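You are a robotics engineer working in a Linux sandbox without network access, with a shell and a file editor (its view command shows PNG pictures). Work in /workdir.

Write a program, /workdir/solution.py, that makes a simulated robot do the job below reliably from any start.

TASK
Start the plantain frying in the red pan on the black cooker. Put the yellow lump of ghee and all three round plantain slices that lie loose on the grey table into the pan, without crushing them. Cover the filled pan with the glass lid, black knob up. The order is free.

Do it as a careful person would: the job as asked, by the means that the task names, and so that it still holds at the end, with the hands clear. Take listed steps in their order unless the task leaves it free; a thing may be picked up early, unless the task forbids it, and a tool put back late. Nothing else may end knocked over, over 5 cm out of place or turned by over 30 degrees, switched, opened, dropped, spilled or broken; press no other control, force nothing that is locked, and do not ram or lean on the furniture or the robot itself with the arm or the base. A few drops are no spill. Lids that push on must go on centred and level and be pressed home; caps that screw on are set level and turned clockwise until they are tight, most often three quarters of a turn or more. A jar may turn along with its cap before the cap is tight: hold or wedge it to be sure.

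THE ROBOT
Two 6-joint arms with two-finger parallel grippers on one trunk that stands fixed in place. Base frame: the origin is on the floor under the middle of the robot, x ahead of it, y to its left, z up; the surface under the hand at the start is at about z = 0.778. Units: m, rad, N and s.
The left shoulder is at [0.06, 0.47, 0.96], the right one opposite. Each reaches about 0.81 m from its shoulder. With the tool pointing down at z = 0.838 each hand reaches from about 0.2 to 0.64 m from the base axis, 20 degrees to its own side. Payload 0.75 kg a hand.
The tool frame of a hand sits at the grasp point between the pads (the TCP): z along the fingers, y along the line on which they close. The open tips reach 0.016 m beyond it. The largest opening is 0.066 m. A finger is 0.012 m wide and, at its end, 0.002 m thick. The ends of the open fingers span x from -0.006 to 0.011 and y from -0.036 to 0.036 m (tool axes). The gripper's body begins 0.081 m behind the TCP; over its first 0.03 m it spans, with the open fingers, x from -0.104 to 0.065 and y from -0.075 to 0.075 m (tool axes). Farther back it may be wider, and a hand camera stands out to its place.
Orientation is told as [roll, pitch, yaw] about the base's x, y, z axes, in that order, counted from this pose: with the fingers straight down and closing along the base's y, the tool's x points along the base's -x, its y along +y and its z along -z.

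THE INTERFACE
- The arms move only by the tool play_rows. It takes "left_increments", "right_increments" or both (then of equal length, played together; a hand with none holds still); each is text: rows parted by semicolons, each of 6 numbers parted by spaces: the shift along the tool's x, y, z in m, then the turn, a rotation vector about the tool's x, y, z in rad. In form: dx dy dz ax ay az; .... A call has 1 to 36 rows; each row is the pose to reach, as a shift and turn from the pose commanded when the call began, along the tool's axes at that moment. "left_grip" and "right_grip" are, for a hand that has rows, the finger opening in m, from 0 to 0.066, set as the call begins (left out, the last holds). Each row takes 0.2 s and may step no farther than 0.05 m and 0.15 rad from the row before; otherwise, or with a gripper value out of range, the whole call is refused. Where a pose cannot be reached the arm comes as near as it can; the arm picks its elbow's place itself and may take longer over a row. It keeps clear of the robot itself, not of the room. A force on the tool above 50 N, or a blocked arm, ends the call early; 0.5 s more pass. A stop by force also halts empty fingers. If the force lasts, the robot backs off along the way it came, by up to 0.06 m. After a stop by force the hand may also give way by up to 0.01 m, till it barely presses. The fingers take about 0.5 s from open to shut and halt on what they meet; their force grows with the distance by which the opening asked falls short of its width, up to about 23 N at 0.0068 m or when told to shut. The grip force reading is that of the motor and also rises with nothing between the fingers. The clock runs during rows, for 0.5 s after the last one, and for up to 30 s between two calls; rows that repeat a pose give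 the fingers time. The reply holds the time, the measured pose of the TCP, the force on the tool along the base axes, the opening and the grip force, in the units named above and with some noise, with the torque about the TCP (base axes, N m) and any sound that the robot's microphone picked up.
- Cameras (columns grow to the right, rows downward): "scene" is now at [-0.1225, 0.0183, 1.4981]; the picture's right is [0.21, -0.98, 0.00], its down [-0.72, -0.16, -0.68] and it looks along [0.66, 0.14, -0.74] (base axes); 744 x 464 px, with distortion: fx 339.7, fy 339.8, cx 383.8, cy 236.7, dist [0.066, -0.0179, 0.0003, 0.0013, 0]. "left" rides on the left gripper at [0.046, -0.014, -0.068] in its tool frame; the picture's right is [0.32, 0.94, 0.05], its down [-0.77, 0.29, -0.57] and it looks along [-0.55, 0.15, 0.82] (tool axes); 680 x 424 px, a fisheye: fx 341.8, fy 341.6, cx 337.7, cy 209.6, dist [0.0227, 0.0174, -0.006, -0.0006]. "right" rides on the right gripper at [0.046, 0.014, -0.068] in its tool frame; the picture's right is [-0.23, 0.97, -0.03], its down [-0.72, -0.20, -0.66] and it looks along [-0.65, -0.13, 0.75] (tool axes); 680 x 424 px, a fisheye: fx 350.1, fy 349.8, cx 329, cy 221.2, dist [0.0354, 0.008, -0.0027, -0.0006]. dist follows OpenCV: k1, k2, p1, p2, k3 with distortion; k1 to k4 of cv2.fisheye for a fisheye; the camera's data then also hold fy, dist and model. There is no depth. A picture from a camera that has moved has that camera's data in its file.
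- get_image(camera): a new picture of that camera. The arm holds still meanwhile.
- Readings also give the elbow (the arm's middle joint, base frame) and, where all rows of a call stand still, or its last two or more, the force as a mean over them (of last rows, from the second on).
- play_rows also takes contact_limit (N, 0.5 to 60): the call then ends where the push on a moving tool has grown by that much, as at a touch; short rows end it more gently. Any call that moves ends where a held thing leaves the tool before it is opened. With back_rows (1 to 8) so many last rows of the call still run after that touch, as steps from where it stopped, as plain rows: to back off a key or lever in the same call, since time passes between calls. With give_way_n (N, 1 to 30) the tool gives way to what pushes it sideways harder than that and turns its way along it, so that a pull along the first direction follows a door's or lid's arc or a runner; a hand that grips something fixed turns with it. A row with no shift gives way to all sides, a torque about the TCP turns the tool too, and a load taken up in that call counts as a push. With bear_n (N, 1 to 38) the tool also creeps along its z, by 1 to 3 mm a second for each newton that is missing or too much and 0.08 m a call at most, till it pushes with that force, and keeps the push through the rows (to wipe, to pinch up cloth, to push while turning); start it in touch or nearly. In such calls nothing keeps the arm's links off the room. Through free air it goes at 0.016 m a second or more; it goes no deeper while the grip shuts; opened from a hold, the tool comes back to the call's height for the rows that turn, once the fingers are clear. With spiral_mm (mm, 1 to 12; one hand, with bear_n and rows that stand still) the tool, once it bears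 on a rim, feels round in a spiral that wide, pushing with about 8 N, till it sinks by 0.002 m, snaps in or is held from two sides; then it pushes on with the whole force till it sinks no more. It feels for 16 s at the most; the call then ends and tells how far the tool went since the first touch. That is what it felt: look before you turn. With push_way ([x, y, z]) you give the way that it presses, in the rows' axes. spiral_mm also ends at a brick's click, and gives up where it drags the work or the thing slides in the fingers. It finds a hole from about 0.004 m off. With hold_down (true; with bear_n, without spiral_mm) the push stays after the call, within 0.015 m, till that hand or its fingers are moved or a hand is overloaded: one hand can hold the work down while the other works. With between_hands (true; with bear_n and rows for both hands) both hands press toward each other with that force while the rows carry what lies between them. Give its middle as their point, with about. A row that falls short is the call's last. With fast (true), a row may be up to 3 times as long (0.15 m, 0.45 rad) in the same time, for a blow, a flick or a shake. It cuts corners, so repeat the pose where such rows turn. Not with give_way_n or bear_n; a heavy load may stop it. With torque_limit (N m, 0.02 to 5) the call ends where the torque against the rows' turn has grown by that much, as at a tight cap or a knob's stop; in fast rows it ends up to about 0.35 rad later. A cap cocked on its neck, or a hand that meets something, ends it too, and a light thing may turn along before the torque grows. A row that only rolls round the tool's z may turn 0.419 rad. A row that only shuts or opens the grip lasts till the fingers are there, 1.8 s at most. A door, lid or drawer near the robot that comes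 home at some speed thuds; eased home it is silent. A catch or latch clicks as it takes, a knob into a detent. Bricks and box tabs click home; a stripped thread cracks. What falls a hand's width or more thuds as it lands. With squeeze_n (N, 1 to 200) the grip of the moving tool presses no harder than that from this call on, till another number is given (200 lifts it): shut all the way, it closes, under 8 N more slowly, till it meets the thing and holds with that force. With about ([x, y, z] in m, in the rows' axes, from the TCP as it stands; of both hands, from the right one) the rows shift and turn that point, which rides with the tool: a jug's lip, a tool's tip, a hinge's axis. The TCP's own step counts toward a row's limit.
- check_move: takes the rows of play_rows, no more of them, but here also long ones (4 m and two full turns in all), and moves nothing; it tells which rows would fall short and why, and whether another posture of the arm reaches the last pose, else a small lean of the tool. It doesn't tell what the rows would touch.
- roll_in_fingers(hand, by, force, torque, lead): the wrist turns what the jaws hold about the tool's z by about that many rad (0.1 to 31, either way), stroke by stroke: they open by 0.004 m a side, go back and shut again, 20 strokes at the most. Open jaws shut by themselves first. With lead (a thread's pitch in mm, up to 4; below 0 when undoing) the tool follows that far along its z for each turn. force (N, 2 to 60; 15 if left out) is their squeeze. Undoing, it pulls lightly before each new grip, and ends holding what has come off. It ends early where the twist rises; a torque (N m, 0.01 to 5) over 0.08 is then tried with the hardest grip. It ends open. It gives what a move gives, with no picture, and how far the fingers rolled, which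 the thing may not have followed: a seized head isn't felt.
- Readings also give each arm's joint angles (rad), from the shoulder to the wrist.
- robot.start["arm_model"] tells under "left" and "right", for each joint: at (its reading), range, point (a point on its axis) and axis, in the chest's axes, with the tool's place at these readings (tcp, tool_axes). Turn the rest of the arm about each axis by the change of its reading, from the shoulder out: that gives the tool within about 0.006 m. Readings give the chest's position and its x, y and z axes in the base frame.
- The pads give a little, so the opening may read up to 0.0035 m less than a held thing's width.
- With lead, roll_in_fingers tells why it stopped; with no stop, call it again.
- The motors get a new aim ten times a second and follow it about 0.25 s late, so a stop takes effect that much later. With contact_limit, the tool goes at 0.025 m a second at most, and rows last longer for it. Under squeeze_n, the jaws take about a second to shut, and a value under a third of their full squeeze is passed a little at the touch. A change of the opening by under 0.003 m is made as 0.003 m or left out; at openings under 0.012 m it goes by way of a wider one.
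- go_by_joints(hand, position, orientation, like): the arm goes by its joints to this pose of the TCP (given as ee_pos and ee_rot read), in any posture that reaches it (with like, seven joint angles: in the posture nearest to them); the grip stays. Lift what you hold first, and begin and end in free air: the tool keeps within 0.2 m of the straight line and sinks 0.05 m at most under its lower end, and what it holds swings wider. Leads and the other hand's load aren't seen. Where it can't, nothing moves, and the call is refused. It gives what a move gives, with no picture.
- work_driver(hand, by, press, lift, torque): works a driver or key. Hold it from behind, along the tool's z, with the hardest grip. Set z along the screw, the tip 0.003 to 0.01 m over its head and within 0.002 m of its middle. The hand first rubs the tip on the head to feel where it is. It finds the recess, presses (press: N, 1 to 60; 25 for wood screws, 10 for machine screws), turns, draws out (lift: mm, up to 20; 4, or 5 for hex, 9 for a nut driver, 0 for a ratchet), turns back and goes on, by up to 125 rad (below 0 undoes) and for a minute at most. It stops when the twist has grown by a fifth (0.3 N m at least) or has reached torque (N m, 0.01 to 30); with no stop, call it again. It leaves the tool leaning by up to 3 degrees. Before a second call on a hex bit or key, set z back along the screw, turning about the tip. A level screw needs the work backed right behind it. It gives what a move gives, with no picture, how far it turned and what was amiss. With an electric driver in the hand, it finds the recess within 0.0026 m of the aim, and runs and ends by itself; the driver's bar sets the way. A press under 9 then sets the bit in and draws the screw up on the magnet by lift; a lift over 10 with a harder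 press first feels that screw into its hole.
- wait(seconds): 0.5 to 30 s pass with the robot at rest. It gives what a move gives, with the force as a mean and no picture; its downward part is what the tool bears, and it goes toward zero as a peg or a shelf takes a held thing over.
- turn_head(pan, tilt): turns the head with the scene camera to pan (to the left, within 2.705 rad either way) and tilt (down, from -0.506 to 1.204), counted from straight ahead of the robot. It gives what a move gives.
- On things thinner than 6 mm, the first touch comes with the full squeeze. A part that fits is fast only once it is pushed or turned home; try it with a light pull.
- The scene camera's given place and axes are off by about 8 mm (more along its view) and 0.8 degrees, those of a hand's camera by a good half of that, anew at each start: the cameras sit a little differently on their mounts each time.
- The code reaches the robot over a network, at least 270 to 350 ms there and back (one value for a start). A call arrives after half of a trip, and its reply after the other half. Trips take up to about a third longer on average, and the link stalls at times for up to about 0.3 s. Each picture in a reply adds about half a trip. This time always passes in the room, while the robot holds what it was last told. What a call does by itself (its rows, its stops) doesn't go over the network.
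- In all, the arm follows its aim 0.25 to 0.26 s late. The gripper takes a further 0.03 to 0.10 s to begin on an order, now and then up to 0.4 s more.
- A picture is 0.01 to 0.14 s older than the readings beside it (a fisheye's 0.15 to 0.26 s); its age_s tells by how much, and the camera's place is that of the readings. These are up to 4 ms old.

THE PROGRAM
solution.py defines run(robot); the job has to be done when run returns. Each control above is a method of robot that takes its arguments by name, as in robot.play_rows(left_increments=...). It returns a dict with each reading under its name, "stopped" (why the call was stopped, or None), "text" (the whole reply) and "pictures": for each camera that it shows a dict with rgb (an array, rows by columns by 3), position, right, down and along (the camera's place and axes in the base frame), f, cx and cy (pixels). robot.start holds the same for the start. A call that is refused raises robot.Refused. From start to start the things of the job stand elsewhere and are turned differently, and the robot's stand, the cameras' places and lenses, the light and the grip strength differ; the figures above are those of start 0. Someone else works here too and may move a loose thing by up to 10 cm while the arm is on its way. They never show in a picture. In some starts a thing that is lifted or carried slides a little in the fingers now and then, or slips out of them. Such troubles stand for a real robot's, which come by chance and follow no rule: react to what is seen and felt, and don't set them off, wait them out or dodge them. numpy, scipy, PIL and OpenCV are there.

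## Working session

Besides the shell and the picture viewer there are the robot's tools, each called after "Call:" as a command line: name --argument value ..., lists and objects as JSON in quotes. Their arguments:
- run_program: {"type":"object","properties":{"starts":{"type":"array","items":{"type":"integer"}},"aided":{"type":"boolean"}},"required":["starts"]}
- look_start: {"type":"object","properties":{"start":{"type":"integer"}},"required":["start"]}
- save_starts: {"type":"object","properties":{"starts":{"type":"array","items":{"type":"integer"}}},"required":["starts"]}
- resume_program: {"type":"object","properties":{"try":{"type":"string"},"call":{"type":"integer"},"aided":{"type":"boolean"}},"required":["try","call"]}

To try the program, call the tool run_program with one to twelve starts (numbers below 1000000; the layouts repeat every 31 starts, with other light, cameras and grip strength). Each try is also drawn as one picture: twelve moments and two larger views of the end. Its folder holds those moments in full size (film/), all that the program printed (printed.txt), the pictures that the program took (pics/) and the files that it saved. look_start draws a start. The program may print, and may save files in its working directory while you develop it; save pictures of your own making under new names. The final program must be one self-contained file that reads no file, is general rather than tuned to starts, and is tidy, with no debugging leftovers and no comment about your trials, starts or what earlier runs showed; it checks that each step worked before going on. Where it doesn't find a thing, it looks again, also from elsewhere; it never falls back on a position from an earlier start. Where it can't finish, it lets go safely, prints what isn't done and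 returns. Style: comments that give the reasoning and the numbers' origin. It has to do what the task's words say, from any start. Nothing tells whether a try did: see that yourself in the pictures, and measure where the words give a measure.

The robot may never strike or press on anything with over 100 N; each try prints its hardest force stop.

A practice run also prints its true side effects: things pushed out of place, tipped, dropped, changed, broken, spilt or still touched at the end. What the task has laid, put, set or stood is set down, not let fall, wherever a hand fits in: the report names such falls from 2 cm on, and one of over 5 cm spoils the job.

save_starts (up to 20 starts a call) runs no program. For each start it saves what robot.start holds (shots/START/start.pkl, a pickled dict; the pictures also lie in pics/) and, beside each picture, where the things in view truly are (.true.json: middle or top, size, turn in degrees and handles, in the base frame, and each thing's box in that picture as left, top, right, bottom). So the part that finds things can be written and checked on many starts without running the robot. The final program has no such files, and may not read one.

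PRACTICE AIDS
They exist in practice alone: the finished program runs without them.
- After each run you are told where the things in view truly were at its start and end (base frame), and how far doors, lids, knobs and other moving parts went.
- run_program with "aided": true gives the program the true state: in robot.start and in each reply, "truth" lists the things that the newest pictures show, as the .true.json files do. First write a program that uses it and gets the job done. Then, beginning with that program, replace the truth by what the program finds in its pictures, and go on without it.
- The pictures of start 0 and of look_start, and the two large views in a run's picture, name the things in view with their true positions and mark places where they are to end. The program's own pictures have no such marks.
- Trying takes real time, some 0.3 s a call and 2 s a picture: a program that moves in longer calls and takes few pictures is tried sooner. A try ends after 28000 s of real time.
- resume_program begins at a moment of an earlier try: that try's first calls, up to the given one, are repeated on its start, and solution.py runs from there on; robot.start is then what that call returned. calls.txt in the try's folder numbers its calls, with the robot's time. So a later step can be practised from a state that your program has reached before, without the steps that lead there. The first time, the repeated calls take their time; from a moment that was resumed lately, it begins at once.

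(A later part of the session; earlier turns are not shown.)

```bash
cd /workdir && ls . src dev && wc -l src/*.py && cat src/10_head.py src/20_view.py
```

```text
.:
__pycache__
dev
pics
runs
shots
solution.py
src
start0

dev:
a1.py
a2.py
a3.py
a4.py
a5.py
b1.py
b2.py
b3.py
b4.py
base0.py
build.sh
c1.py
c2.py
c3.py
e1.py
e2.py
f1.py
f2.py
f3.py
f4.py
g1.py
g2.py
geo.py
gr.sh
m1.png
m2.png
mont.py
obs.pkl
pics.py
tab.py
tab2.py
tab3.py
tr.sh
truth.py
wrap.py

src:
10_head.py
20_view.py
30_map.py
40_arm.py
45_kitchen.py
50_job.py
   96 src/10_head.py
  292 src/20_view.py
  137 src/30_map.py
  202 src/40_arm.py
  211 src/45_kitchen.py
  448 src/50_job.py
 1386 total
"""Put the ghee and the plantain slices into the pan and cover it with the lid.

The right hand moves the food, the left hand the lid. The arms' readings are some degrees
off, so all pictures go into one least-squares map that holds the things' places together
with the cameras' errors. Each thing is looked at again just before it is touched, and each
step is checked in a picture afterwards. Units: m, rad and N, in the base frame.
"""
import itertools

import cv2
import numpy as np
from scipy import ndimage
from scipy.spatial.transform import Rotation

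UP = np.array([0.0, 0.0, 1.0])
DOWN = np.diag([-1.0, 1.0, -1.0])       # the tool's axes at roll = pitch = yaw = 0

# Usual sizes of the things. They only start the search; the map measures them anew.
TABLE_Z = 0.778
COOKER_HEIGHT = 0.06
COOKER_SIZE = np.array([0.31, 0.38])
PAN_DEPTH = 0.065
PAN_RADIUS = 0.118                      # inner edge of the steel rim
LID_RING = 0.968                        # inner edge of the lid's steel ring, as a share of that
LID_RISE = 0.006                        # height of that edge over the rim, with the lid seated
KNOB_HEIGHT = 0.055                     # middle of the knob's cap over the lid's foot
KNOB_WIDTH = 0.042
FOOD_MIDDLE = 0.006                     # half the thickness of a slice or of the ghee
FOOD_RADIUS = 0.022
PIECES = 4                              # the ghee and three slices

# The hand, in tool axes.
TIP = np.array([0.003, 0.0, 0.016])     # midway between the fingers' ends
TIP_HALF_WIDTH = 0.005
OPEN = 0.066


class Trouble(Exception):
    """A step could not be done."""


# ---------------------------------------------------------------- geometry

def unit(vectors):
    return vectors / np.linalg.norm(vectors, axis=-1, keepdims=True)


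def turn(vector):
    """Rotation matrix of a rotation vector."""
    return cv2.Rodrigues(np.asarray(vector, float))[0]


def turn_vector(matrix):
    return Rotation.from_matrix(matrix).as_rotvec()


def heading(angle):
    return np.array([np.cos(angle), np.sin(angle), 0.0])


def flat(vector):
    return np.array([vector[0], vector[1], 0.0])


def apart(a, b):
    """Horizontal distance."""
    return float(np.hypot(a[0] - b[0], a[1] - b[1]))


def on_table(places):
    """Whether places lie in the part of the room where the table is sought."""
    return (places[..., 0] > 0.2) & (places[..., 0] < 1.0) & (abs(places[..., 1]) < 0.7)


def attitude(azimuth, lean, roll=0.0):
    """Tool axes with the fingers leaning from straight down toward the azimuth."""
    angles = np.stack(np.broadcast_arrays(azimuth, np.pi - np.asarray(lean), roll), -1)
    return Rotation.from_euler("ZYZ", angles).as_matrix()


def read_pose(reading, hand):
    axes = Rotation.from_euler("xyz", reading[hand + "_ee_rot"]).as_matrix() @ DOWN
    return np.array(reading[hand + "_ee_pos"], float), axes


def finger_outline(side, opening):
    """Corners of one finger's cross-sections, from its end to its root."""
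    # z, middle in x, half width in x, thickness in y, as the hand's silhouette shows them.
    sections = [(0.016, 0.003, 0.005, 0.002), (-0.014, 0.001, 0.014, 0.016),
                (-0.026, 0.001, 0.019, 0.020), (-0.038, 0.0, 0.023, 0.024),
                (-0.048, 0.0, 0.028, 0.025), (-0.068, 0.0, 0.021, 0.026)]
    return np.array([[x + sign * half, side * (opening / 2 + depth), z]
                     for z, x, half, thickness in sections
                     for sign in (1, -1) for depth in (thickness, 0.0)])


# ---------------------------------------------------------------- pictures

class View:
    """A picture, freed of its colour cast, with its camera's lens and place."""

    def __init__(self, camera, picture, reading):
        self.camera = camera
        self.lens = np.array([[picture["f"], 0, picture["cx"]],
                              [0, picture.get("fy", picture["f"]), picture["cy"]], [0, 0, 1.0]])
        self.distortion = np.array(picture.get("dist", np.zeros(5)), float)
        self.fisheye = picture.get("model") == "fisheye"
        axes = np.column_stack([picture["right"], picture["down"], picture["along"]])
        self.told = np.array(picture["position"], float), Rotation.from_matrix(axes).as_matrix()
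        self.origin, self.axes = self.told      # Map.place corrects these
        if camera != "scene":
            self.tool = read_pose(reading, camera)
            self.opening = reading[camera + "_gripper_width"]

        # The table is grey and makes up most of the light pixels in its direction: scale it to 1.
        rgb = picture["rgb"].astype(np.float32)
        rows, columns = np.mgrid[:rgb.shape[0]:6, :rgb.shape[1]:6].reshape(2, -1)
        places = self.on_level(self.rays(np.column_stack([columns, rows])), TABLE_Z)
        sample = rgb[rows, columns]
        light = sample.min(axis=1) >= 0.5 * np.percentile(sample.min(axis=1), 95)
        table = light & on_table(places)
        self.rgb = rgb / np.median(sample[table if table.sum() > 150 else light], axis=0)
        self.grey = self.rgb.mean(axis=2)
        self.free = np.ones(self.grey.shape, np.float32)    # 0 where a finger hides the room

    def pixels(self, local):
        """Pixels of points given in the camera's own axes."""
        x, y, z = np.moveaxis(local, -1, 0)
        k = self.distortion
        if self.fisheye:
            r = np.hypot(x, y) + 1e-12
            t = np.minimum(np.arctan2(r, z), 1.5)
            scale = t * np.polyval([k[3], k[2], k[1], k[0], 1], t * t) / r
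            u, v = x * scale, y * scale
        else:
            x, y = x / z, y / z
            s = x * x + y * y
            scale = np.polyval([k[4], k[1], k[0], 1], np.minimum(s, 2.5))
            u = x * scale + 2 * k[2] * x * y + k[3] * (s + 2 * x * x)
            v = y * scale + 2 * k[3] * x * y + k[2] * (s + 2 * y * y)
        return np.stack([u, v], -1) * self.lens.diagonal()[:2] + self.lens[:2, 2]

    def rays(self, pixels):
        """Unit rays through pixels, in the camera's own axes."""
        undistort = cv2.fisheye.undistortPoints if self.fisheye else cv2.undistortPoints
        ideal = undistort(np.array(pixels, float).reshape(-1, 1, 2), self.lens, self.distortion)
        return unit(np.column_stack([ideal[:, 0], np.ones(len(ideal))]))

    def rays_to(self, points):
        return unit((np.asarray(points) - self.origin) @ self.axes)

    def on_level(self, rays, z):
        """Where rays meet the level plane at height z."""
        ways = rays @ self.axes.T
        return self.origin + ways * (z - self.origin[2]) / np.minimum(ways[..., 2:], -0.02)

    def sample(self, image, points):
        """An image's values at a two-dimensional array of places; 0 outside the picture."""
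        return cv2.remap(image, self.pixels(self.rays_to(points)).astype(np.float32), None,
                         cv2.INTER_LINEAR)

    def sees(self, points):
        return self.sample(self.free, points) > 0.99

    def finger_pixels(self, side):
        position, axes = self.true_tool
        return self.pixels(self.rays_to(position + finger_outline(side, self.opening) @ axes.T))

    def mask_fingers(self):
        self.free[:] = 1
        for side in (1, -1):
            corners = np.rint(self.finger_pixels(side)).astype(np.int32)
            for i in range(0, len(corners) - 4, 4):
                cv2.fillConvexPoly(self.free, cv2.convexHull(corners[i:i + 8]), 0)
        self.free = cv2.erode(self.free, np.ones((9, 9), np.uint8))


def level_grid(centre, half, step, yaw=0.0):
    """Square grid of places round a centre; sampling a view there gives a plan view."""
    ticks = np.arange(-round(half / step), round(half / step) + 1) * step
    return (centre + ticks[:, None, None] * heading(yaw)
            + ticks[None, :, None] * heading(yaw + np.pi / 2))


def patches(mask, least):
    """The connected parts of a mask that have at least so many pixels."""
    count, labels, stats, _ = cv2.connectedComponentsWithStats(mask.astype(np.uint8))
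    return [labels == i for i in range(1, count) if stats[i, cv2.CC_STAT_AREA] >= least]


def outline_of(patch):
    contours, _ = cv2.findContours(patch.astype(np.uint8), cv2.RETR_EXTERNAL,
                                   cv2.CHAIN_APPROX_NONE)
    return max(contours, key=len)[:, 0]


class Blob:
    """A yellow patch of a picture, measured as a flat thing on the surface behind it."""

    def __init__(self, view, patch, yellow, surface):
        hull = cv2.convexHull(outline_of(patch))
        filled = cv2.fillConvexPoly(np.zeros(patch.shape, np.uint8), hull, 1)
        rays = view.rays(outline_of(filled))
        self.support, level = surface(view, rays.mean(axis=0))
        self.outline = view.on_level(rays, level + FOOD_MIDDLE)
        middle = self.outline.mean(axis=0)
        m = cv2.moments((1000 * (self.outline - middle)[:, :2]).astype(np.float32))
        area = max(m["m00"], 1.0)
        self.centre = middle + np.array([m["m10"], m["m01"], 0.0]) / area / 1000
        spread = np.linalg.eigvalsh([[m["mu20"], m["mu11"]], [m["mu11"], m["mu02"]]]) / area
        self.short, self.long = 4 * np.sqrt(np.maximum(spread, 0.01)) / 1000    # as an ellipse
        self.ray = view.rays_to(self.centre)
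        self.steepness = unit(view.origin - self.centre)[2]
        self.yellow = np.percentile(yellow[patch], 75)
        self.solid = patch.sum() / filled.sum()

        # Loose food has only grey or black round it, unlike a part of a jar or a nut in a bowl.
        around = (self.centre + 1.45 * (self.outline - self.centre))[None]
        self.alone = np.percentile(view.sample(yellow, around), 70) < 0.03 + 0.1 * self.yellow
        # On the table, black right beside it is the cooker or the pan, which may hide a part.
        cut = self.support == "table" and (
            (view.sample(view.grey, around) < 0.3) & view.sees(around)).mean() > 0.12
        grown = cv2.dilate(filled, np.ones((5, 5), np.uint8)) > 0
        self.whole = not cut and view.free[grown].all() and grown[1:-1, 1:-1].sum() == grown.sum()

    def is_lump(self):
        """Whether it has a slice's or the ghee's size and their plump, convex shape."""
        return (self.short > 0.024 and self.long < min(1.9 * self.short, 0.072) and self.solid > 0.8
                and self.alone)


def yellowness(view):
    """Lack of blue as a share of the brightness: under 0.06 for the table, 0.1 to 0.5 for a
    slice and more for the ghee. Red, green and dark things count as 0."""
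    red, green, blue = cv2.split(cv2.GaussianBlur(view.rgb, (0, 0), 1.0))
    bright = (red + green) / 2
    share = (bright - blue) / np.maximum(bright, 0.7)
    return share * ((green > 0.55 * red) & (green < 1.25 * red) & (bright > 0.4))


def find_food(view, surface):
    """Yellow blobs no larger than a lump of food; surface names what a ray meets, and its level."""
    yellow = yellowness(view)
    blobs = []
    for patch in patches(yellow > 0.065, 15):
        # A blurred edge truly lies about where the colour has fallen to half.
        cores = patches(patch & (yellow > 0.45 * np.percentile(yellow[patch], 75)), 15)
        blobs += [Blob(view, core, yellow, surface) for core in cores]
    return [blob for blob in blobs
            if blob.long < 0.1 and blob.short > 0.01 and blob.yellow > 0.085
            and on_table(blob.centre)]


def find_knobs(view, z):
    """The middles of round black blobs of the knob's size that have light all round them."""
    step = 0.0015
    grid = level_grid(np.array([0.5, 0.3, z]), 0.42, step)
    dark = (view.sample(cv2.GaussianBlur(view.grey, (0, 0), 0.8), grid) < 0.58) & view.sees(grid)
    # A disc of half the knob's width fits neither into the cord nor into the pan's handles.
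    disc = cv2.getStructuringElement(cv2.MORPH_ELLIPSE, (int(KNOB_WIDTH / 2 / step) | 1,) * 2)
    knobs = []
    for patch in patches(cv2.morphologyEx(dark.astype(np.uint8), cv2.MORPH_OPEN, disc), 200):
        places = grid[patch]
        sight = unit(places.mean(axis=0) - view.origin)
        away = unit(flat(sight))
        across = np.cross(UP, away)
        width, length = np.ptp(places @ across), np.ptp(places @ away)
        # The neck shows on the near side, so go by the far edge. The cap's edge is rounded
        # by 5 mm, which a slanting view draws out.
        far = (places @ away).max() - 0.005 * (1 / -sight[2] - 1)
        centre = ((far - width / 2) * away + ((places @ across).min() + width / 2) * across
                  + z * UP)
        around = circle(centre, np.array([1.4 * width]))
        seen = view.sees(around)
        if (0.7 < width / KNOB_WIDTH < 1.35 and 0.75 < length / width < 3
                and view.sees(circle(centre, np.array([0.6 * width]))).all()
                and seen.mean() > 0.4 and (view.sample(view.grey, around)[seen] > 0.6).mean() > 0.7):
            knobs.append(centre)
    return knobs


ANGLES = np.linspace(0, 2 * np.pi, 120, endpoint=False)


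def circle(centre, radii):
    """Places on level circles, as an array of angles by radii."""
    ways = np.column_stack([np.cos(ANGLES), np.sin(ANGLES), np.zeros_like(ANGLES)])
    return centre + ways[:, None, :] * np.asarray(radii)[..., None]


def brightening(view, lines):
    """On each line of places, where dark turns to light, and whether it does so clearly."""
    values = np.minimum(view.sample(view.grey, lines), 0.9)
    slope = ndimage.gaussian_filter1d(values, 1.5, axis=1, order=1, mode="nearest")
    rows, best = np.arange(len(lines)), slope.argmax(axis=1)
    last = lines.shape[1] - 1
    before = values[rows, np.maximum(best - 8, 0)]
    after = ndimage.maximum_filter1d(values, 9, axis=1)[rows, np.minimum(best + 4, last)]
    clear = ((after - before > 0.13) & (before < 0.55) & (best > 1) & (best < last - 1)
             & view.sees(lines).all(axis=1))
    return lines[rows, best], clear


def search_ring(view, guess, radii, span):
    """Centre and radius of the bright ring round a dark disc that fits the picture best."""
    step = 0.002
    grid = level_grid(guess, span + max(radii) + 0.01, step)
    plan = np.minimum(view.sample(view.grey, grid), 0.6)
    seen = cv2.erode(view.sees(grid).astype(np.uint8), np.ones((7, 7), np.uint8))
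    slopes = [ndimage.gaussian_filter(plan, 1.0, order=order) * seen for order in ((1, 0), (0, 1))]
    strength = np.maximum(np.hypot(*slopes), 0.03)          # every clear edge counts alike
    near = np.linalg.norm(grid - guess, axis=2) <= span
    best = (-1.0, guess, radii[0])
    for radius in radii:
        offsets = level_grid(np.zeros(3), radius + 0.008, step)
        distance = np.linalg.norm(offsets, axis=2) + 1e-9
        band = np.exp(-0.5 * ((distance - radius + step) / step) ** 2)
        score = sum(cv2.filter2D(slopes[i] / strength, -1, band * offsets[..., i] / distance)
                    for i in (0, 1)) / band.sum() * near
        if score.max() > best[0]:
            best = (score.max(), grid.reshape(-1, 3)[score.argmax()], radius)
    return best[1:]


def trace_ring(view, centre, radius, slack):
    """Places on the inner edge of a bright ring that lies within slack of a circle."""
    # Second harmonics allow for the oval that a slightly tilted camera makes of a circle.
    basis = np.column_stack([np.ones_like(ANGLES), np.cos(ANGLES), np.sin(ANGLES),
                             np.cos(2 * ANGLES), np.sin(2 * ANGLES)])
    shape = np.zeros(5)
    for window in (slack, 0.005):
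        offsets = np.arange(-window, window, 0.0005)
        places, clear = brightening(view, circle(centre, radius + (basis @ shape)[:, None] + offsets))
        excess = np.linalg.norm(places - centre, axis=1) - radius
        for scale in np.geomspace(window, 0.001, 8):
            weighted = basis.T * clear / (1 + ((excess - basis @ shape) / scale) ** 2) ** 2
            shape = np.linalg.solve(weighted @ basis + np.diag([0.01, 0.01, 0.01, 0.3, 0.3]),
                                    weighted @ excess)
    return places[clear & (abs(excess - basis @ shape) < 0.0015)]


def fit_circle(places):
    terms = np.column_stack([2 * places[:, :2], np.ones(len(places))])
    x, y, rest = np.linalg.lstsq(terms, (places[:, :2] ** 2).sum(axis=1), rcond=None)[0]
    return np.array([x, y, places[0, 2]]), np.sqrt(rest + x * x + y * y)


def trace_edge(view, start, along, outward, length, slack, skew):
    """Places on a straight edge, dark within and light outward, within slack and skew of a line."""
    steps = np.arange(0.0, length, 0.004)
    lines = (start + steps[:, None, None] * along
             + np.arange(-slack, slack, 0.0005)[None, :, None] * outward)
    # Several short windows, so that another edge or a finger nearby doesn't hide this one.
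    found = [brightening(view, lines[:, i:i + 40]) for i in range(0, lines.shape[1] - 39, 20)]
    places = np.concatenate([places[clear] for places, clear in found])
    if len(places):     # print on the cooker is bright too, but only the table stays bright
        beyond = places[:, None] + np.linspace(0.004, 0.014, 6)[:, None] * outward
        places = places[view.sample(view.grey, beyond).min(axis=1) > 0.45]
    _, first = np.unique(np.round(places / 0.001), axis=0, return_index=True)
    places = places[first]
    best = places[:0]
    for slant in np.arange(-skew, skew, 0.008) if len(places) else ():
        offset = (places - start) @ (outward + slant * along)
        agree = abs(offset[:, None] - offset) < 0.0013
        if agree.sum(axis=1).max() > len(best):
            best = places[agree[agree.sum(axis=1).argmax()]]
    return best


def find_fingertips(views):
    """Pixels of the two open fingers' outer tips, which stay put while the room moves behind."""
    grey = np.max([cv2.GaussianBlur(view.grey, (0, 0), 0.7) for view in views], axis=0)
    rows, columns = np.indices(grey.shape)
    tips = {}
    for side in (1, -1):
        outline = views[0].finger_pixels(side)
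        tip, root = outline[0], outline[8:12].mean(axis=0)
        near = np.hypot(columns - tip[0], rows - tip[1]) < 70       # the mount's error, and more
        dark, light = np.percentile(grey[near], [2, 70])
        parts = patches(near & (grey < (dark + light) / 2), 200)
        if parts and dark < 0.7 * light:
            edge = outline_of(max(parts, key=np.sum))
            # The tip is the corner that juts out between the finger's back and its blunt end.
            way = unit(tip - root) + unit(tip - outline[3])
            tips[side] = edge[(edge @ way).argmax()]
    return tips
```

```bash
cd /workdir && cat src/30_map.py src/40_arm.py
```

```text
# ---------------------------------------------------------------- the map

class Touch:
    """The moment at which a hand's fingertips rest on the table; the map takes it like a view."""

    def __init__(self, hand, reading):
        self.camera = hand
        self.tool = self.told = read_pose(reading, hand)
        self.opening = reading[hand + "_gripper_width"]


class Map:
    """Least-squares estimate of the things' places and of the cameras' and arms' errors."""

    PIXEL = 0.003       # the angle of one pixel, taken as the error of a sighting

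    def __init__(self, arms):
        self.arms = arms
        self.value, self.prior = {}, {}
        self.sightings = {}                 # view: [(kind, landmark, rays)]
        self.latest = {}                    # hand: its newest view in the map
        # A camera's error is a turn and a shift, of the sizes that the robot's data state.
        self.add("scene", np.zeros(6), [0.012] * 3 + [0.008, 0.008, 0.012])
        for hand in arms:
            self.add((hand, "mount"), np.zeros(6), [0.008] * 3 + [0.005] * 3)
            # An arm's error is an offset of each joint, largest in the wrist, and a sag.
            self.add((hand, "arm"), np.zeros(9), [0.02] * 3 + [0.045] * 3 + [0.003, 0.003, 0.006])
        self.add("table", [TABLE_Z], [0.04])

    def add(self, name, value, spread):
        self.value[name] = np.array(value, float)
        self.prior[name] = np.array(value, float), np.array(spread, float)

    def landmark(self, place, height, height_spread, extra=0.0, extra_spread=1.0):
        """A new landmark: x, y, its height over the table and a radius or a direction."""
        name = len(self.value)
        self.add(name, [place[0], place[1], height, extra], [0.1, 0.1, height_spread, extra_spread])
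        return name

    @property
    def table(self):
        return self.value["table"][0]

    def where(self, landmark):
        return self.value[landmark][:3] + self.table * UP

    def extra(self, landmark):
        return self.value[landmark][3]

    def arm_error(self, hand, twists, view=None):
        """Turn and shift from the read pose of the TCP to its true pose."""
        offsets = self.value[hand, "arm"]
        error = twists @ (offsets[:6] + self.value.get(view, 0.0))
        return turn(error[:3]), error[3:] + offsets[6:]

    def place(self, view):
        """Put a view's camera where the map now holds it to have been."""
        origin, axes = view.told
        if view.camera == "scene":
            error = self.value["scene"]
            view.origin, view.axes = origin + axes @ error[3:], axes @ turn(error[:3])
            return
        position, tool = view.tool
        if not hasattr(view, "twists"):
            view.twists = self.arms[view.camera].twists(position, tool)
        twist, shift = self.arm_error(view.camera, view.twists, view)
        mount = self.value[view.camera, "mount"]
        view.true_tool = position + shift, twist @ tool
        view.origin = position + shift + twist @ (origin - position + tool @ mount[3:])
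        view.axes = twist @ axes @ turn(mount[:3])

    def note(self, view, kind, landmark, rays):
        if view not in self.sightings and view.camera != "scene":
            # The joints' play makes each posture's error a little different.
            self.add(view, np.zeros(6), [0.0015] * 3 + [0.008, 0.006, 0.008])
            self.latest[view.camera] = view
        self.sightings.setdefault(view, []).append((kind, landmark, rays))

    def misfits(self, view):
        """For each sighting of a view, how far it is from the map, in standard errors."""
        self.place(view)
        misfits = []
        for kind, landmark, rays in self.sightings[view]:
            if kind == "point":
                misfit = (view.rays_to(self.where(landmark)) - rays) / self.PIXEL
                misfit /= np.hypot(1, 0.001 / self.PIXEL    # a lump's middle is vague by 1 mm
                                   / np.linalg.norm(self.where(landmark) - view.origin))
            elif kind in ("tips", "touch"):
                position, tool = view.true_tool
                ends = np.array([finger_outline(side, view.opening)[:4] for side in (1, -1)])
                ends = position + ends @ tool.T
                misfit = ((view.rays_to(ends[:, 0]) - rays).ravel() / self.PIXEL if kind == "tips"
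                          else np.array([ends[..., 2].min() - self.table]) / 0.0007)
            else:
                middle, extra = self.where(landmark), self.extra(landmark)
                places = view.on_level(rays, middle[2])
                if kind == "ring":
                    off = np.linalg.norm(places - middle, axis=1) - extra
                else:
                    off = (places - middle) @ heading(extra - (kind == "right edge") * np.pi / 2)
                # Neighbouring places on a curve err alike; ten of them count as one.
                misfit = off / np.linalg.norm(places - view.origin, axis=1) / self.PIXEL / 10 ** 0.5
            misfits.append(misfit)
        return misfits

    def solve(self, tolerances=(20, 6, 3)):
        """Gauss-Newton steps that give less and less weight to sightings that don't fit."""
        ends = np.cumsum([len(value) for value in self.value.values()])
        slots = {name: np.arange(end - len(value), end)
                 for (name, value), end in zip(self.value.items(), ends)}
        mean, spread = (np.concatenate([prior[i] for prior in self.prior.values()]) for i in (0, 1))
        for tolerance in tolerances:
            normal = np.diag(spread ** -2.0)
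            gradient = (np.concatenate(list(self.value.values())) - mean) / spread ** 2
            for view, sightings in self.sightings.items():
                names = ["scene"] if view.camera == "scene" else [
                    (view.camera, "arm"), (view.camera, "mount"), view]
                names += dict.fromkeys(["table"] + [s[1] for s in sightings if s[1] is not None])
                misfits = self.misfits(view)
                weight = np.concatenate([np.full(len(m), 1 / (1 + m @ m / tolerance ** 2))
                                         for m in misfits])
                misfit, slopes = np.concatenate(misfits), []
                for name in names:
                    for i in range(len(self.value[name])):
                        self.value[name][i] += 1e-5
                        slopes.append((np.concatenate(self.misfits(view)) - misfit) / 1e-5)
                        self.value[name][i] -= 1e-5
                slopes, used = np.array(slopes), np.concatenate([slots[name] for name in names])
                normal[np.ix_(used, used)] += slopes * weight @ slopes.T
                gradient[used] += slopes * weight @ misfit
            step = np.linalg.solve(normal, gradient)
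            for name, slot in slots.items():
                self.value[name] -= step[slot]
        for view in self.sightings:
            self.place(view)


# ---------------------------------------------------------------- the arms

class Arm:
    """One arm's geometry and moves. Targets are true places of the point between the fingertips.

    The shoulder's friction makes a rising hand trail its command by up to 4 cm, a sinking one
    by a few millimetres. So every exact place is approached from above, and lifts are generous.
    """

    def __init__(self, job, hand):
        self.job, self.hand = job, hand
        start = job.reading
        model = start["arm_model"][hand]
        shoulder, elbow, wrist = (np.array(model["point"][i]) for i in (1, 3, 5))
        self.shoulder = shoulder + start["chest position"]
        self.upper, self.fore = np.linalg.norm(elbow - shoulder), np.linalg.norm(wrist - elbow)
        self.wrist = np.array(model["tool_axes"]) @ (wrist - model["tcp"])
        self.least_rise = (np.arcsin((elbow - shoulder)[2] / self.upper)
                           - (model["range"][1][1] - model["at"][1]))
        self.command = read_pose(start, hand)
        self.frictions = []                     # the bearing after each move of a sinking shoulder
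        camera, (position, axes) = start["pictures"][hand], self.command
        self.lens = (camera["position"] - position) @ axes
        self.camera_body = self.lens - 0.01 * np.array(camera["along"]) @ axes

    # Geometry; position and axes are the TCP's and may be stacks of them.

    def azimuth(self, place):
        return np.arctan2(place[1] - self.shoulder[1], place[0] - self.shoulder[0])

    def posture(self, position, axes):
        """Elbow, wrist, and by how much the wrist could go farther out."""
        wrist = position + axes @ self.wrist
        span = wrist - self.shoulder
        out, length = unit(span * [1, 1, 0]), np.linalg.norm(span, axis=-1, keepdims=True)
        slope = np.arcsin(span[..., 2:] / length)

        def elbow_at(rise):
            return self.shoulder + self.upper * (np.cos(rise) * out + np.sin(rise) * UP)

        cosine = (self.upper ** 2 + length ** 2 - self.fore ** 2) / (2 * self.upper * length)
        # Reach ends at the shoulder's stop, or with the elbow 0.24 rad short of straight.
        farthest = elbow_at(np.maximum(self.least_rise, slope + 0.12))
        return (elbow_at(slope + np.arccos(np.clip(cosine, -1, 1))), wrist,
                self.fore - np.linalg.norm(wrist - farthest, axis=-1))

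    def reaches(self, position, axes, spare=0.001):
        """In reach, and with the wrist bent down: a straight one can't turn the hand sideways."""
        elbow, wrist, left = self.posture(position, axes)
        under = unit(np.cross(np.cross(UP, wrist - self.shoulder), wrist - elbow))
        return (left > spare) & ((under * axes[..., 2]).sum(-1) > 0.2)

    def bend(self, position, axes):
        """The elbow's angle. Under about 1 rad, the hand bobs by millimetres at every order."""
        length = np.linalg.norm(position + axes @ self.wrist - self.shoulder, axis=-1)
        return 2 * np.arccos(np.minimum(length / (self.upper + self.fore), 1))

    def twists(self, position, axes):
        """Turn and shift of the TCP for one radian of each joint, as columns."""
        elbow, wrist, _ = self.posture(position, axes)
        side, forearm = unit(np.cross(UP, wrist - self.shoulder)), unit(wrist - elbow)
        lines = [(UP, self.shoulder), (side, self.shoulder), (side, elbow), (forearm, wrist),
                 (unit(np.cross(forearm, axes[:, 2])), wrist), (axes[:, 2], wrist)]
        return np.array([[*axis, *np.cross(axis, position - point)] for axis, point in lines]).T

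    def body(self, opening):
        """The hand's outline as balls (x, y, z, radius) in tool axes."""
        points = [*finger_outline(1, opening), *finger_outline(-1, opening)]
        points += itertools.product((-0.021, 0.021), np.linspace(-0.075, 0.075, 11),
                                    (-0.081, -0.1))                                     # rail
        points += itertools.product((-0.104, -0.06), (-0.022, 0.022), (-0.085, -0.12))  # bracket
        balls = [(*point, 0.0) for point in points] + [(*self.camera_body, 0.013)]
        return np.array(balls + [(-0.008, 0.0, z, 0.03) for z in (-0.12, -0.16, -0.2)])

    # Readings.

    def error(self, position, axes):
        world = self.job.map
        return world.arm_error(self.hand, self.twists(position, axes), world.latest.get(self.hand))

    def wrist_error(self):
        position, axes = read_pose(self.job.reading, self.hand)
        twist, shift = self.error(position, axes)
        return shift + (twist - np.eye(3)) @ axes @ self.wrist

    def pose(self):
        """True place of the point between the fingertips, and the tool's true axes."""
        position, axes = read_pose(self.job.reading, self.hand)
        twist, shift = self.error(position, axes)
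        return position + shift + twist @ axes @ TIP, twist @ axes

    @property
    def tip(self):
        return self.pose()[0]

    @property
    def opening(self):
        return self.job.reading[self.hand + "_gripper_width"]

    @property
    def bearing(self):
        """The moment in N m that holds the shoulder up besides its motor: friction and touch.
        Unlike the force reading itself, it is free of the elbow's friction."""
        position, axes = read_pose(self.job.reading, self.hand)
        lever = position + axes @ self.wrist - self.shoulder
        return np.cross(lever, self.job.reading[self.hand + "_force"]) @ unit(np.cross(lever, UP))

    def touches(self):
        """Friction at rest is a quarter more than in motion; 0.9 N m is three times the noise."""
        return self.bearing > 1.25 * np.percentile(self.frictions or [2.5], 75) + 0.9

    # Moves.

    def call(self, rows, **options):
        text = ";".join(" ".join(f"{number:.5f}" for number in row) for row in rows)
        before = self.job.reading[self.hand + "_joint angles"][1]
        self.job.reading = self.job.robot.play_rows(**{self.hand + "_increments": text}, **options)
        position, axes = read_pose(self.job.reading, self.hand)
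        trace('%.1f'%self.job.reading['clock'],self.hand[0],len(rows),'cmd',self.command[0],'err',np.round(1000*(position-self.command[0]),1),np.round(np.degrees(turn_vector(axes@self.command[1].T)),1),'b %.1f'%self.bearing,'w',self.opening,self.job.reading[self.hand+'_grasp_force'],'q',self.job.reading[self.hand+'_joint angles'],self.job.reading['stopped']) #dbg
        astray = (np.linalg.norm(position - self.command[0]) > 0.08
                  or np.linalg.norm(turn_vector(axes.T @ self.command[1])) > 0.22)
        if self.job.reading["stopped"] or astray:
            self.command = position, axes       # the next rows count from where it halted
            raise Trouble(f"the {self.hand} arm halted: {self.job.reading['stopped'] or 'short'}")
        if self.job.reading[self.hand + "_joint angles"][1] > before + 0.012:
            self.frictions.append(self.bearing)

    def play(self, position, axes, pace):
        """Go straight to a commanded pose of the TCP, easing in and out; pace 1 is the fastest."""
        while True:
            start, frame = self.command
            whole = np.concatenate([(position - start) @ frame, turn_vector(frame.T @ axes)])
            # Easing makes the longest row pi / 2 times the mean; rows allow 0.05 m and 0.15 rad.
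            rows = max(np.linalg.norm(whole[:3]) / 0.03, np.linalg.norm(whole[3:]) / 0.09) / pace
            share = min(1.0, 35 / max(rows, 1))
            whole *= share
            self.command = start + frame @ whole[:3], frame @ turn(whole[3:])
            ease = 0.5 - 0.5 * np.cos(np.linspace(0, np.pi, int(rows * share) + 2)[1:])
            self.call(ease[:, None] * whole)
            if share == 1.0:
                return

    def resync(self):
        """Rows count from the last command, which drifts where one falls short; this sets it anew."""
        position, axes = self.command
        self.job.reading = self.job.robot.go_by_joints(
            hand=self.hand, position=position.tolist(),
            orientation=Rotation.from_matrix(axes @ DOWN).as_euler("xyz").tolist(),
            like=[float(angle) for angle in self.job.reading[self.hand + "_joint angles"]])

    def move(self, tip, axes, pace=1.0):
        """Bring the fingertips to a place; where it is too far, the hand leans out more."""
        side = unit(np.cross(tip - self.shoulder, UP))
        for lean in np.arange(0.0, 1.0, 0.01):
            true_axes = turn(lean * side) @ axes
            position = tip - true_axes @ TIP
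            twist, shift = self.error(position, true_axes)
            if self.reaches(position - shift, twist.T @ true_axes):
                return self.play(position - shift, twist.T @ true_axes, pace)
        raise Trouble(f"{np.round(tip, 2)} is out of the {self.hand} arm's reach")

    def nudge(self, shift, pace=0.5):
        """Shift the fingertips a little by waist, shoulder and wrist. The elbow stays, since
        a nearly straight arm would turn each of its millimetres into several in height."""
        position, axes = self.command
        goal = position + axes @ TIP + shift
        for _ in range(4):
            tip, wrist = position + axes @ TIP, position + axes @ self.wrist
            side = unit(np.cross(UP, wrist - self.shoulder))
            lines = [(side, wrist), (side, self.shoulder), (UP, self.shoulder)]
            effect = np.column_stack([np.cross(axis, tip - point) for axis, point in lines])
            for (axis, point), angle in zip(lines, np.linalg.solve(effect, goal - tip)):
                swing = turn(axis * angle)
                position, axes = point + swing @ (position - point), swing @ axes
        self.play(position, axes, pace)

    def swing_up(self, height, pace=0.5):
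        """Raise the command by the shoulder alone, which always stays within reach."""
        position, axes = self.command
        side = unit(np.cross(position + axes @ self.wrist - self.shoulder, UP))
        swing = turn(side * height / apart(position, self.shoulder))
        self.play(self.shoulder + swing @ (position - self.shoulder), swing @ axes, pace)

    def descend(self, goal, beyond=0.0):
        """Sink onto a place in ever shorter steps, each making good the sideways error, and on
        by up to beyond. Ends at a touch, and tells whether there was one."""
        for _ in range(25):
            gap = goal - self.tip
            if gap[2] > beyond - 0.0015:
                return False
            # The arm gives about 1 mm for each newton, so a last step of 3 mm touches lightly.
            sideways = np.clip(flat(gap), -0.012, 0.012) * (gap[2] < -0.003)
            self.nudge(sideways + min(0.6 * gap[2], -0.003) * UP)
            if self.touches():
                return True
        raise Trouble(f"the {self.hand} hand doesn't come down")

    def grip(self, opening, squeeze):
        self.call(np.zeros((1, 6)), squeeze_n=squeeze,
                  **{self.hand + "_grip": float(np.clip(opening, 0, OPEN))})
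```

```bash
cd /workdir && cat src/45_kitchen.py
```

```text
# ---------------------------------------------------------------- what is where

class Food:
    """A piece of food outside the pan."""

    def __init__(self, landmark, blob):
        self.landmark, self.support = landmark, blob.support
        self.shape = blob                   # the sighting from most nearly above
        self.yellows = []                   # its colour in each picture of the hand's camera
        self.grasp = self.seat = None       # the tool's axes as it was taken; its place in them


class Kitchen(Map):
    """The map, with the things of the job as its landmarks."""

    # The pan's cross-section, as shares of its radius and depth: floor, wall, rim and handle.
    PAN_PROFILE = np.array([(0.0, 0.06), (0.62, 0.06), (0.85, 0.3), (1.0, 1.0), (1.25, 1.42),
                            (1.39, 1.42)])

    def __init__(self, arms):
        super().__init__(arms)
        self.pan = self.cooker = self.knob = None       # the cooker's is its far right corner
        self.rim_ray = None                 # from the head's camera to the middle of the pan's rim
        self.food = []
        self.filling = []                   # places of the food in the pan, from its centre

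    def level(self, support):
        top = self.where(self.cooker)[2]
        return {"table": self.table, "cooker": top, "pan": top + 0.004}[support]

    @property
    def safe_height(self):
        """4 cm over the pan's handles, even for a hand that trails its command by 4 cm."""
        return self.table + COOKER_HEIGHT + PAN_DEPTH * self.PAN_PROFILE[-1, 1] + 0.08

    def beside_cooker(self, points):
        """Horizontal distance from the cooker, whose corners are rounded by 15 mm."""
        yaw = self.extra(self.cooker)
        local = (points - self.where(self.cooker)) @ np.column_stack([-heading(yaw),
                                                                      heading(yaw + np.pi / 2)])
        beyond = np.maximum(abs(local - COOKER_SIZE / 2) - COOKER_SIZE / 2 + 0.015, 0)
        return np.maximum(np.linalg.norm(beyond, axis=-1) - 0.015, 0)

    def surface(self, view, ray):
        """What a piece of food on this ray lies on, and that surface's level."""
        rim = self.where(self.pan)
        if apart(view.on_level(ray, rim[2]), rim) < self.extra(self.pan):
            support = "pan"
        elif self.beside_cooker(view.on_level(ray, self.level("cooker"))) == 0:
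            support = "cooker"
        else:
            support = "table"
        return support, self.level(support)

    def clearance(self, points, but=None):
        """Distance of points from cooker, pan and food, each taken as solid down to the table,
        so that a hand which is clear stays clear on its way straight up."""
        def distance(sideways, top):
            return np.hypot(np.maximum(sideways, 0), np.maximum(points[..., 2] - top, 0))

        def radius(centre):
            return np.linalg.norm((points - centre)[..., :2], axis=-1)

        rim, top = self.where(self.pan), self.level("cooker")
        least, out = distance(self.beside_cooker(points), top), radius(rim)
        for share in np.linspace(*self.PAN_PROFILE[[1, -1], 0], 15)[1:]:
            height = top + (rim[2] - top) * np.interp(share, *self.PAN_PROFILE.T)
            least = np.minimum(least, distance(abs(out - share * self.extra(self.pan)), height))
        lumps = [self.where(food.landmark) for food in self.food if food is not but]
        for lump in lumps + [rim + offset for offset in self.filling]:
            least = np.minimum(least, distance(radius(lump) - FOOD_RADIUS, lump[2] + FOOD_MIDDLE))
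        return least

    # Sightings.

    def note_fingertips(self, views):
        """The open fingers' tips, seen by the hand's own camera, show how that camera sits."""
        tips = find_fingertips(views)
        if len(tips) == 2:
            self.note(views[0], "tips", None, views[0].rays([tips[1], tips[-1]]))
            self.solve((200, 20, 6))
        print('tips',tips,self.value[views[0].camera,"mount"]*1000) #dbg
        return len(tips) == 2

    def rim_in(self, view, span):
        """Places on the pan's rim, sought within span of where it was; None if it isn't seen."""
        if self.pan is None:
            guess, radius = np.array([0.47, 0.0, self.table + COOKER_HEIGHT + PAN_DEPTH]), PAN_RADIUS
        else:
            guess, radius = self.where(self.pan), self.extra(self.pan)
        ring = search_ring(view, guess, radius * np.linspace(0.9, 1.1, 11), span)
        places = trace_ring(view, *ring, 0.01)
        print('  rim',view.camera,len(places),*( [fit_circle(places)[0]-guess,'%.4f'%fit_circle(places)[1]] if len(places)>5 else [])) #dbg
        return places if len(places) > 0.3 * len(ANGLES) else None

    def note_pan(self, view, doubt):
        """Enter the rim. If it is farther off than the camera can err, the pan has been moved."""
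        places = self.rim_in(view, 0.25 if self.pan is None else 0.13)
        if places is None:
            return False
        centre = fit_circle(places)[0]
        if self.pan is None:
            self.pan = self.landmark(centre, COOKER_HEIGHT + PAN_DEPTH, 0.004, PAN_RADIUS, 0.004)
        elif apart(centre, self.where(self.pan)) > doubt:
            print('  PAN MOVED') #dbg
            height, radius = self.value[self.pan][2:]
            self.pan = self.landmark(centre, height, 0.001, radius, 0.001)
        self.note(view, "ring", self.pan, view.rays_to(places))
        if view.camera == "scene":
            self.rim_ray = view.rays_to(centre)
        return True

    def find_cooker(self, view):
        """Trace the right and the far edge of the black top that the pan stands on."""
        middle = flat(self.where(self.pan)) + (self.table + COOKER_HEIGHT) * UP
        ahead, left = heading(0.0), heading(np.pi / 2)
        right = trace_edge(view, middle - 0.16 * (ahead + left), ahead, -left, 0.32, 0.12, 0.35)
        if len(right) < 20:
            return False
        yaw = np.arctan(np.polyfit(right[:, 0], right[:, 1], 1)[0])
        ahead, left = heading(yaw), heading(yaw + np.pi / 2)
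        start = middle + 0.16 * ahead + (right.mean(axis=0) - middle) @ left * left
        far = trace_edge(view, start, left, ahead, COOKER_SIZE[1], 0.1, 0.04)
        if len(far) < 10:
            return False
        corner = start + (far.mean(axis=0) - start) @ ahead * ahead
        self.cooker = self.landmark(corner, COOKER_HEIGHT, 0.002, yaw, 0.1)
        return True

    def note_cooker(self, view, doubt):
        corner, yaw = self.where(self.cooker), self.extra(self.cooker)
        ahead, left = heading(yaw), heading(yaw + np.pi / 2)
        for kind, along, outward, length in (("far edge", left, ahead, COOKER_SIZE[1]),
                                             ("right edge", -ahead, -left, COOKER_SIZE[0])):
            # From outside, the cooker's side shows, and the outline is its foot instead.
            if (view.origin - corner) @ outward < -0.01:
                places = trace_edge(view, corner, along, outward, length, doubt + 0.01, 0.15)
                if len(places) >= 10:
                    self.note(view, kind, self.cooker, view.rays_to(places))

    def note_food(self, view, doubt, discover=True):
        """Enter the loose food that a view shows whole; gives the blob of each piece seen."""
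        blobs = [blob for blob in find_food(view, self.surface)
                 if blob.whole and blob.support != "pan"]
        seen = {}
        if blobs and self.food:
            places = np.array([self.where(food.landmark) for food in self.food])
            gaps = (np.array([blob.centre for blob in blobs]) - places[:, None]) * [1, 1, 0]
            # The camera's error shifts all pieces alike, by no more than doubt.
            shifts = [np.zeros(3)] + [gap for gap in gaps.reshape(-1, 3) if gap @ gap < doubt ** 2]
            shift = min(shifts, key=lambda s: 0.2 * np.linalg.norm(s) + np.minimum(
                np.linalg.norm(gaps - s, axis=2).min(axis=1), 0.015).sum())
            for food, misses in zip(self.food, np.linalg.norm(gaps - shift, axis=2)):
                if misses.min() < 0.012 and blobs[misses.argmin()] not in seen.values():
                    seen[food] = blobs[misses.argmin()]
            print('  food shift',shift*1000,'matched',len(seen),'of',len(self.food)) #dbg
        for blob in blobs:
            if discover and blob.is_lump() and blob not in seen.values():
                landmark = self.landmark(blob.centre, blob.centre[2] - self.table, 0.002)
                self.food.append(Food(landmark, blob))
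                seen[self.food[-1]] = blob
                print('  new food',view.camera,blob.support,blob.centre,'%.0f/%.0f y%.2f'%(blob.short*1e3,blob.long*1e3,blob.yellow)) #dbg
        for food, blob in seen.items():
            self.note(view, "point", food.landmark, blob.ray)
            if view.camera != "scene":
                if not food.yellows or blob.steepness > food.shape.steepness:
                    food.shape = blob
                food.yellows.append(blob.yellow)
        return seen

    def note_filling(self, view):
        """Count the pieces in the pan as discs that fit into its yellow; foam is too fine."""
        rim, step = self.where(self.pan), 0.001
        grid = level_grid(flat(rim) + (self.level("pan") + FOOD_MIDDLE) * UP, 0.11, step)
        yellow = view.sample(yellowness(view), grid) > 0.085
        yellow &= np.linalg.norm((grid - rim)[..., :2], axis=2) < 0.105
        self.filling = []
        while True:
            depth = ndimage.distance_transform_edt(yellow) * step
            if depth.max() < 0.4 * FOOD_RADIUS:
                print('  filling',np.array(self.filling)[...,:2].round(3).tolist()) #dbg
                return
            middle = grid.reshape(-1, 3)[depth.argmax()]
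            self.filling.append(middle - rim)
            yellow &= np.linalg.norm(grid - middle, axis=2) > 1.2 * FOOD_RADIUS

    def note_knob(self, view, guess, doubt):
        """Enter the lid's knob; if it is farther off than the camera can err, it has been moved."""
        knobs = find_knobs(view, self.table + KNOB_HEIGHT)
        print('  knobs',view.camera,[(k-guess).round(4) for k in knobs]) #dbg
        knob = min(knobs, key=lambda knob: apart(knob, guess), default=None)
        if knob is None or apart(knob, guess) > 0.2:
            return False
        if self.knob is None or apart(knob, self.where(self.knob)) > doubt:
            self.knob = self.landmark(knob, KNOB_HEIGHT, 0.003)
        self.note(view, "point", self.knob, view.rays_to(knob))
        self.solve()
        return True

    def lid_offset(self, view, rise, span):
        """From the pan's rim to the lid's ring, if that is so much higher. The head's camera
        has seen both from one place, so its error drops out. None if there is no ring."""
        # The ring is some pixels wide; this wipes out the pan's rim, which is one.
        view.grey = cv2.morphologyEx(view.grey, cv2.MORPH_OPEN, np.ones((3, 3), np.uint8))
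        guess = view.on_level(self.rim_ray, self.where(self.pan)[2]) + rise * UP
        radii = LID_RING * self.extra(self.pan) * np.array([0.985, 1.0, 1.015])
        places = trace_ring(view, *search_ring(view, guess, radii, span), 0.006)
        print('  lid ring',len(places),*([fit_circle(places)[0]-guess,'%.3f'%(fit_circle(places)[1]/self.extra(self.pan))] if len(places)>5 else []));lidtruth() #dbg
        return fit_circle(places)[0] - guess if len(places) > 0.3 * len(ANGLES) else None
```

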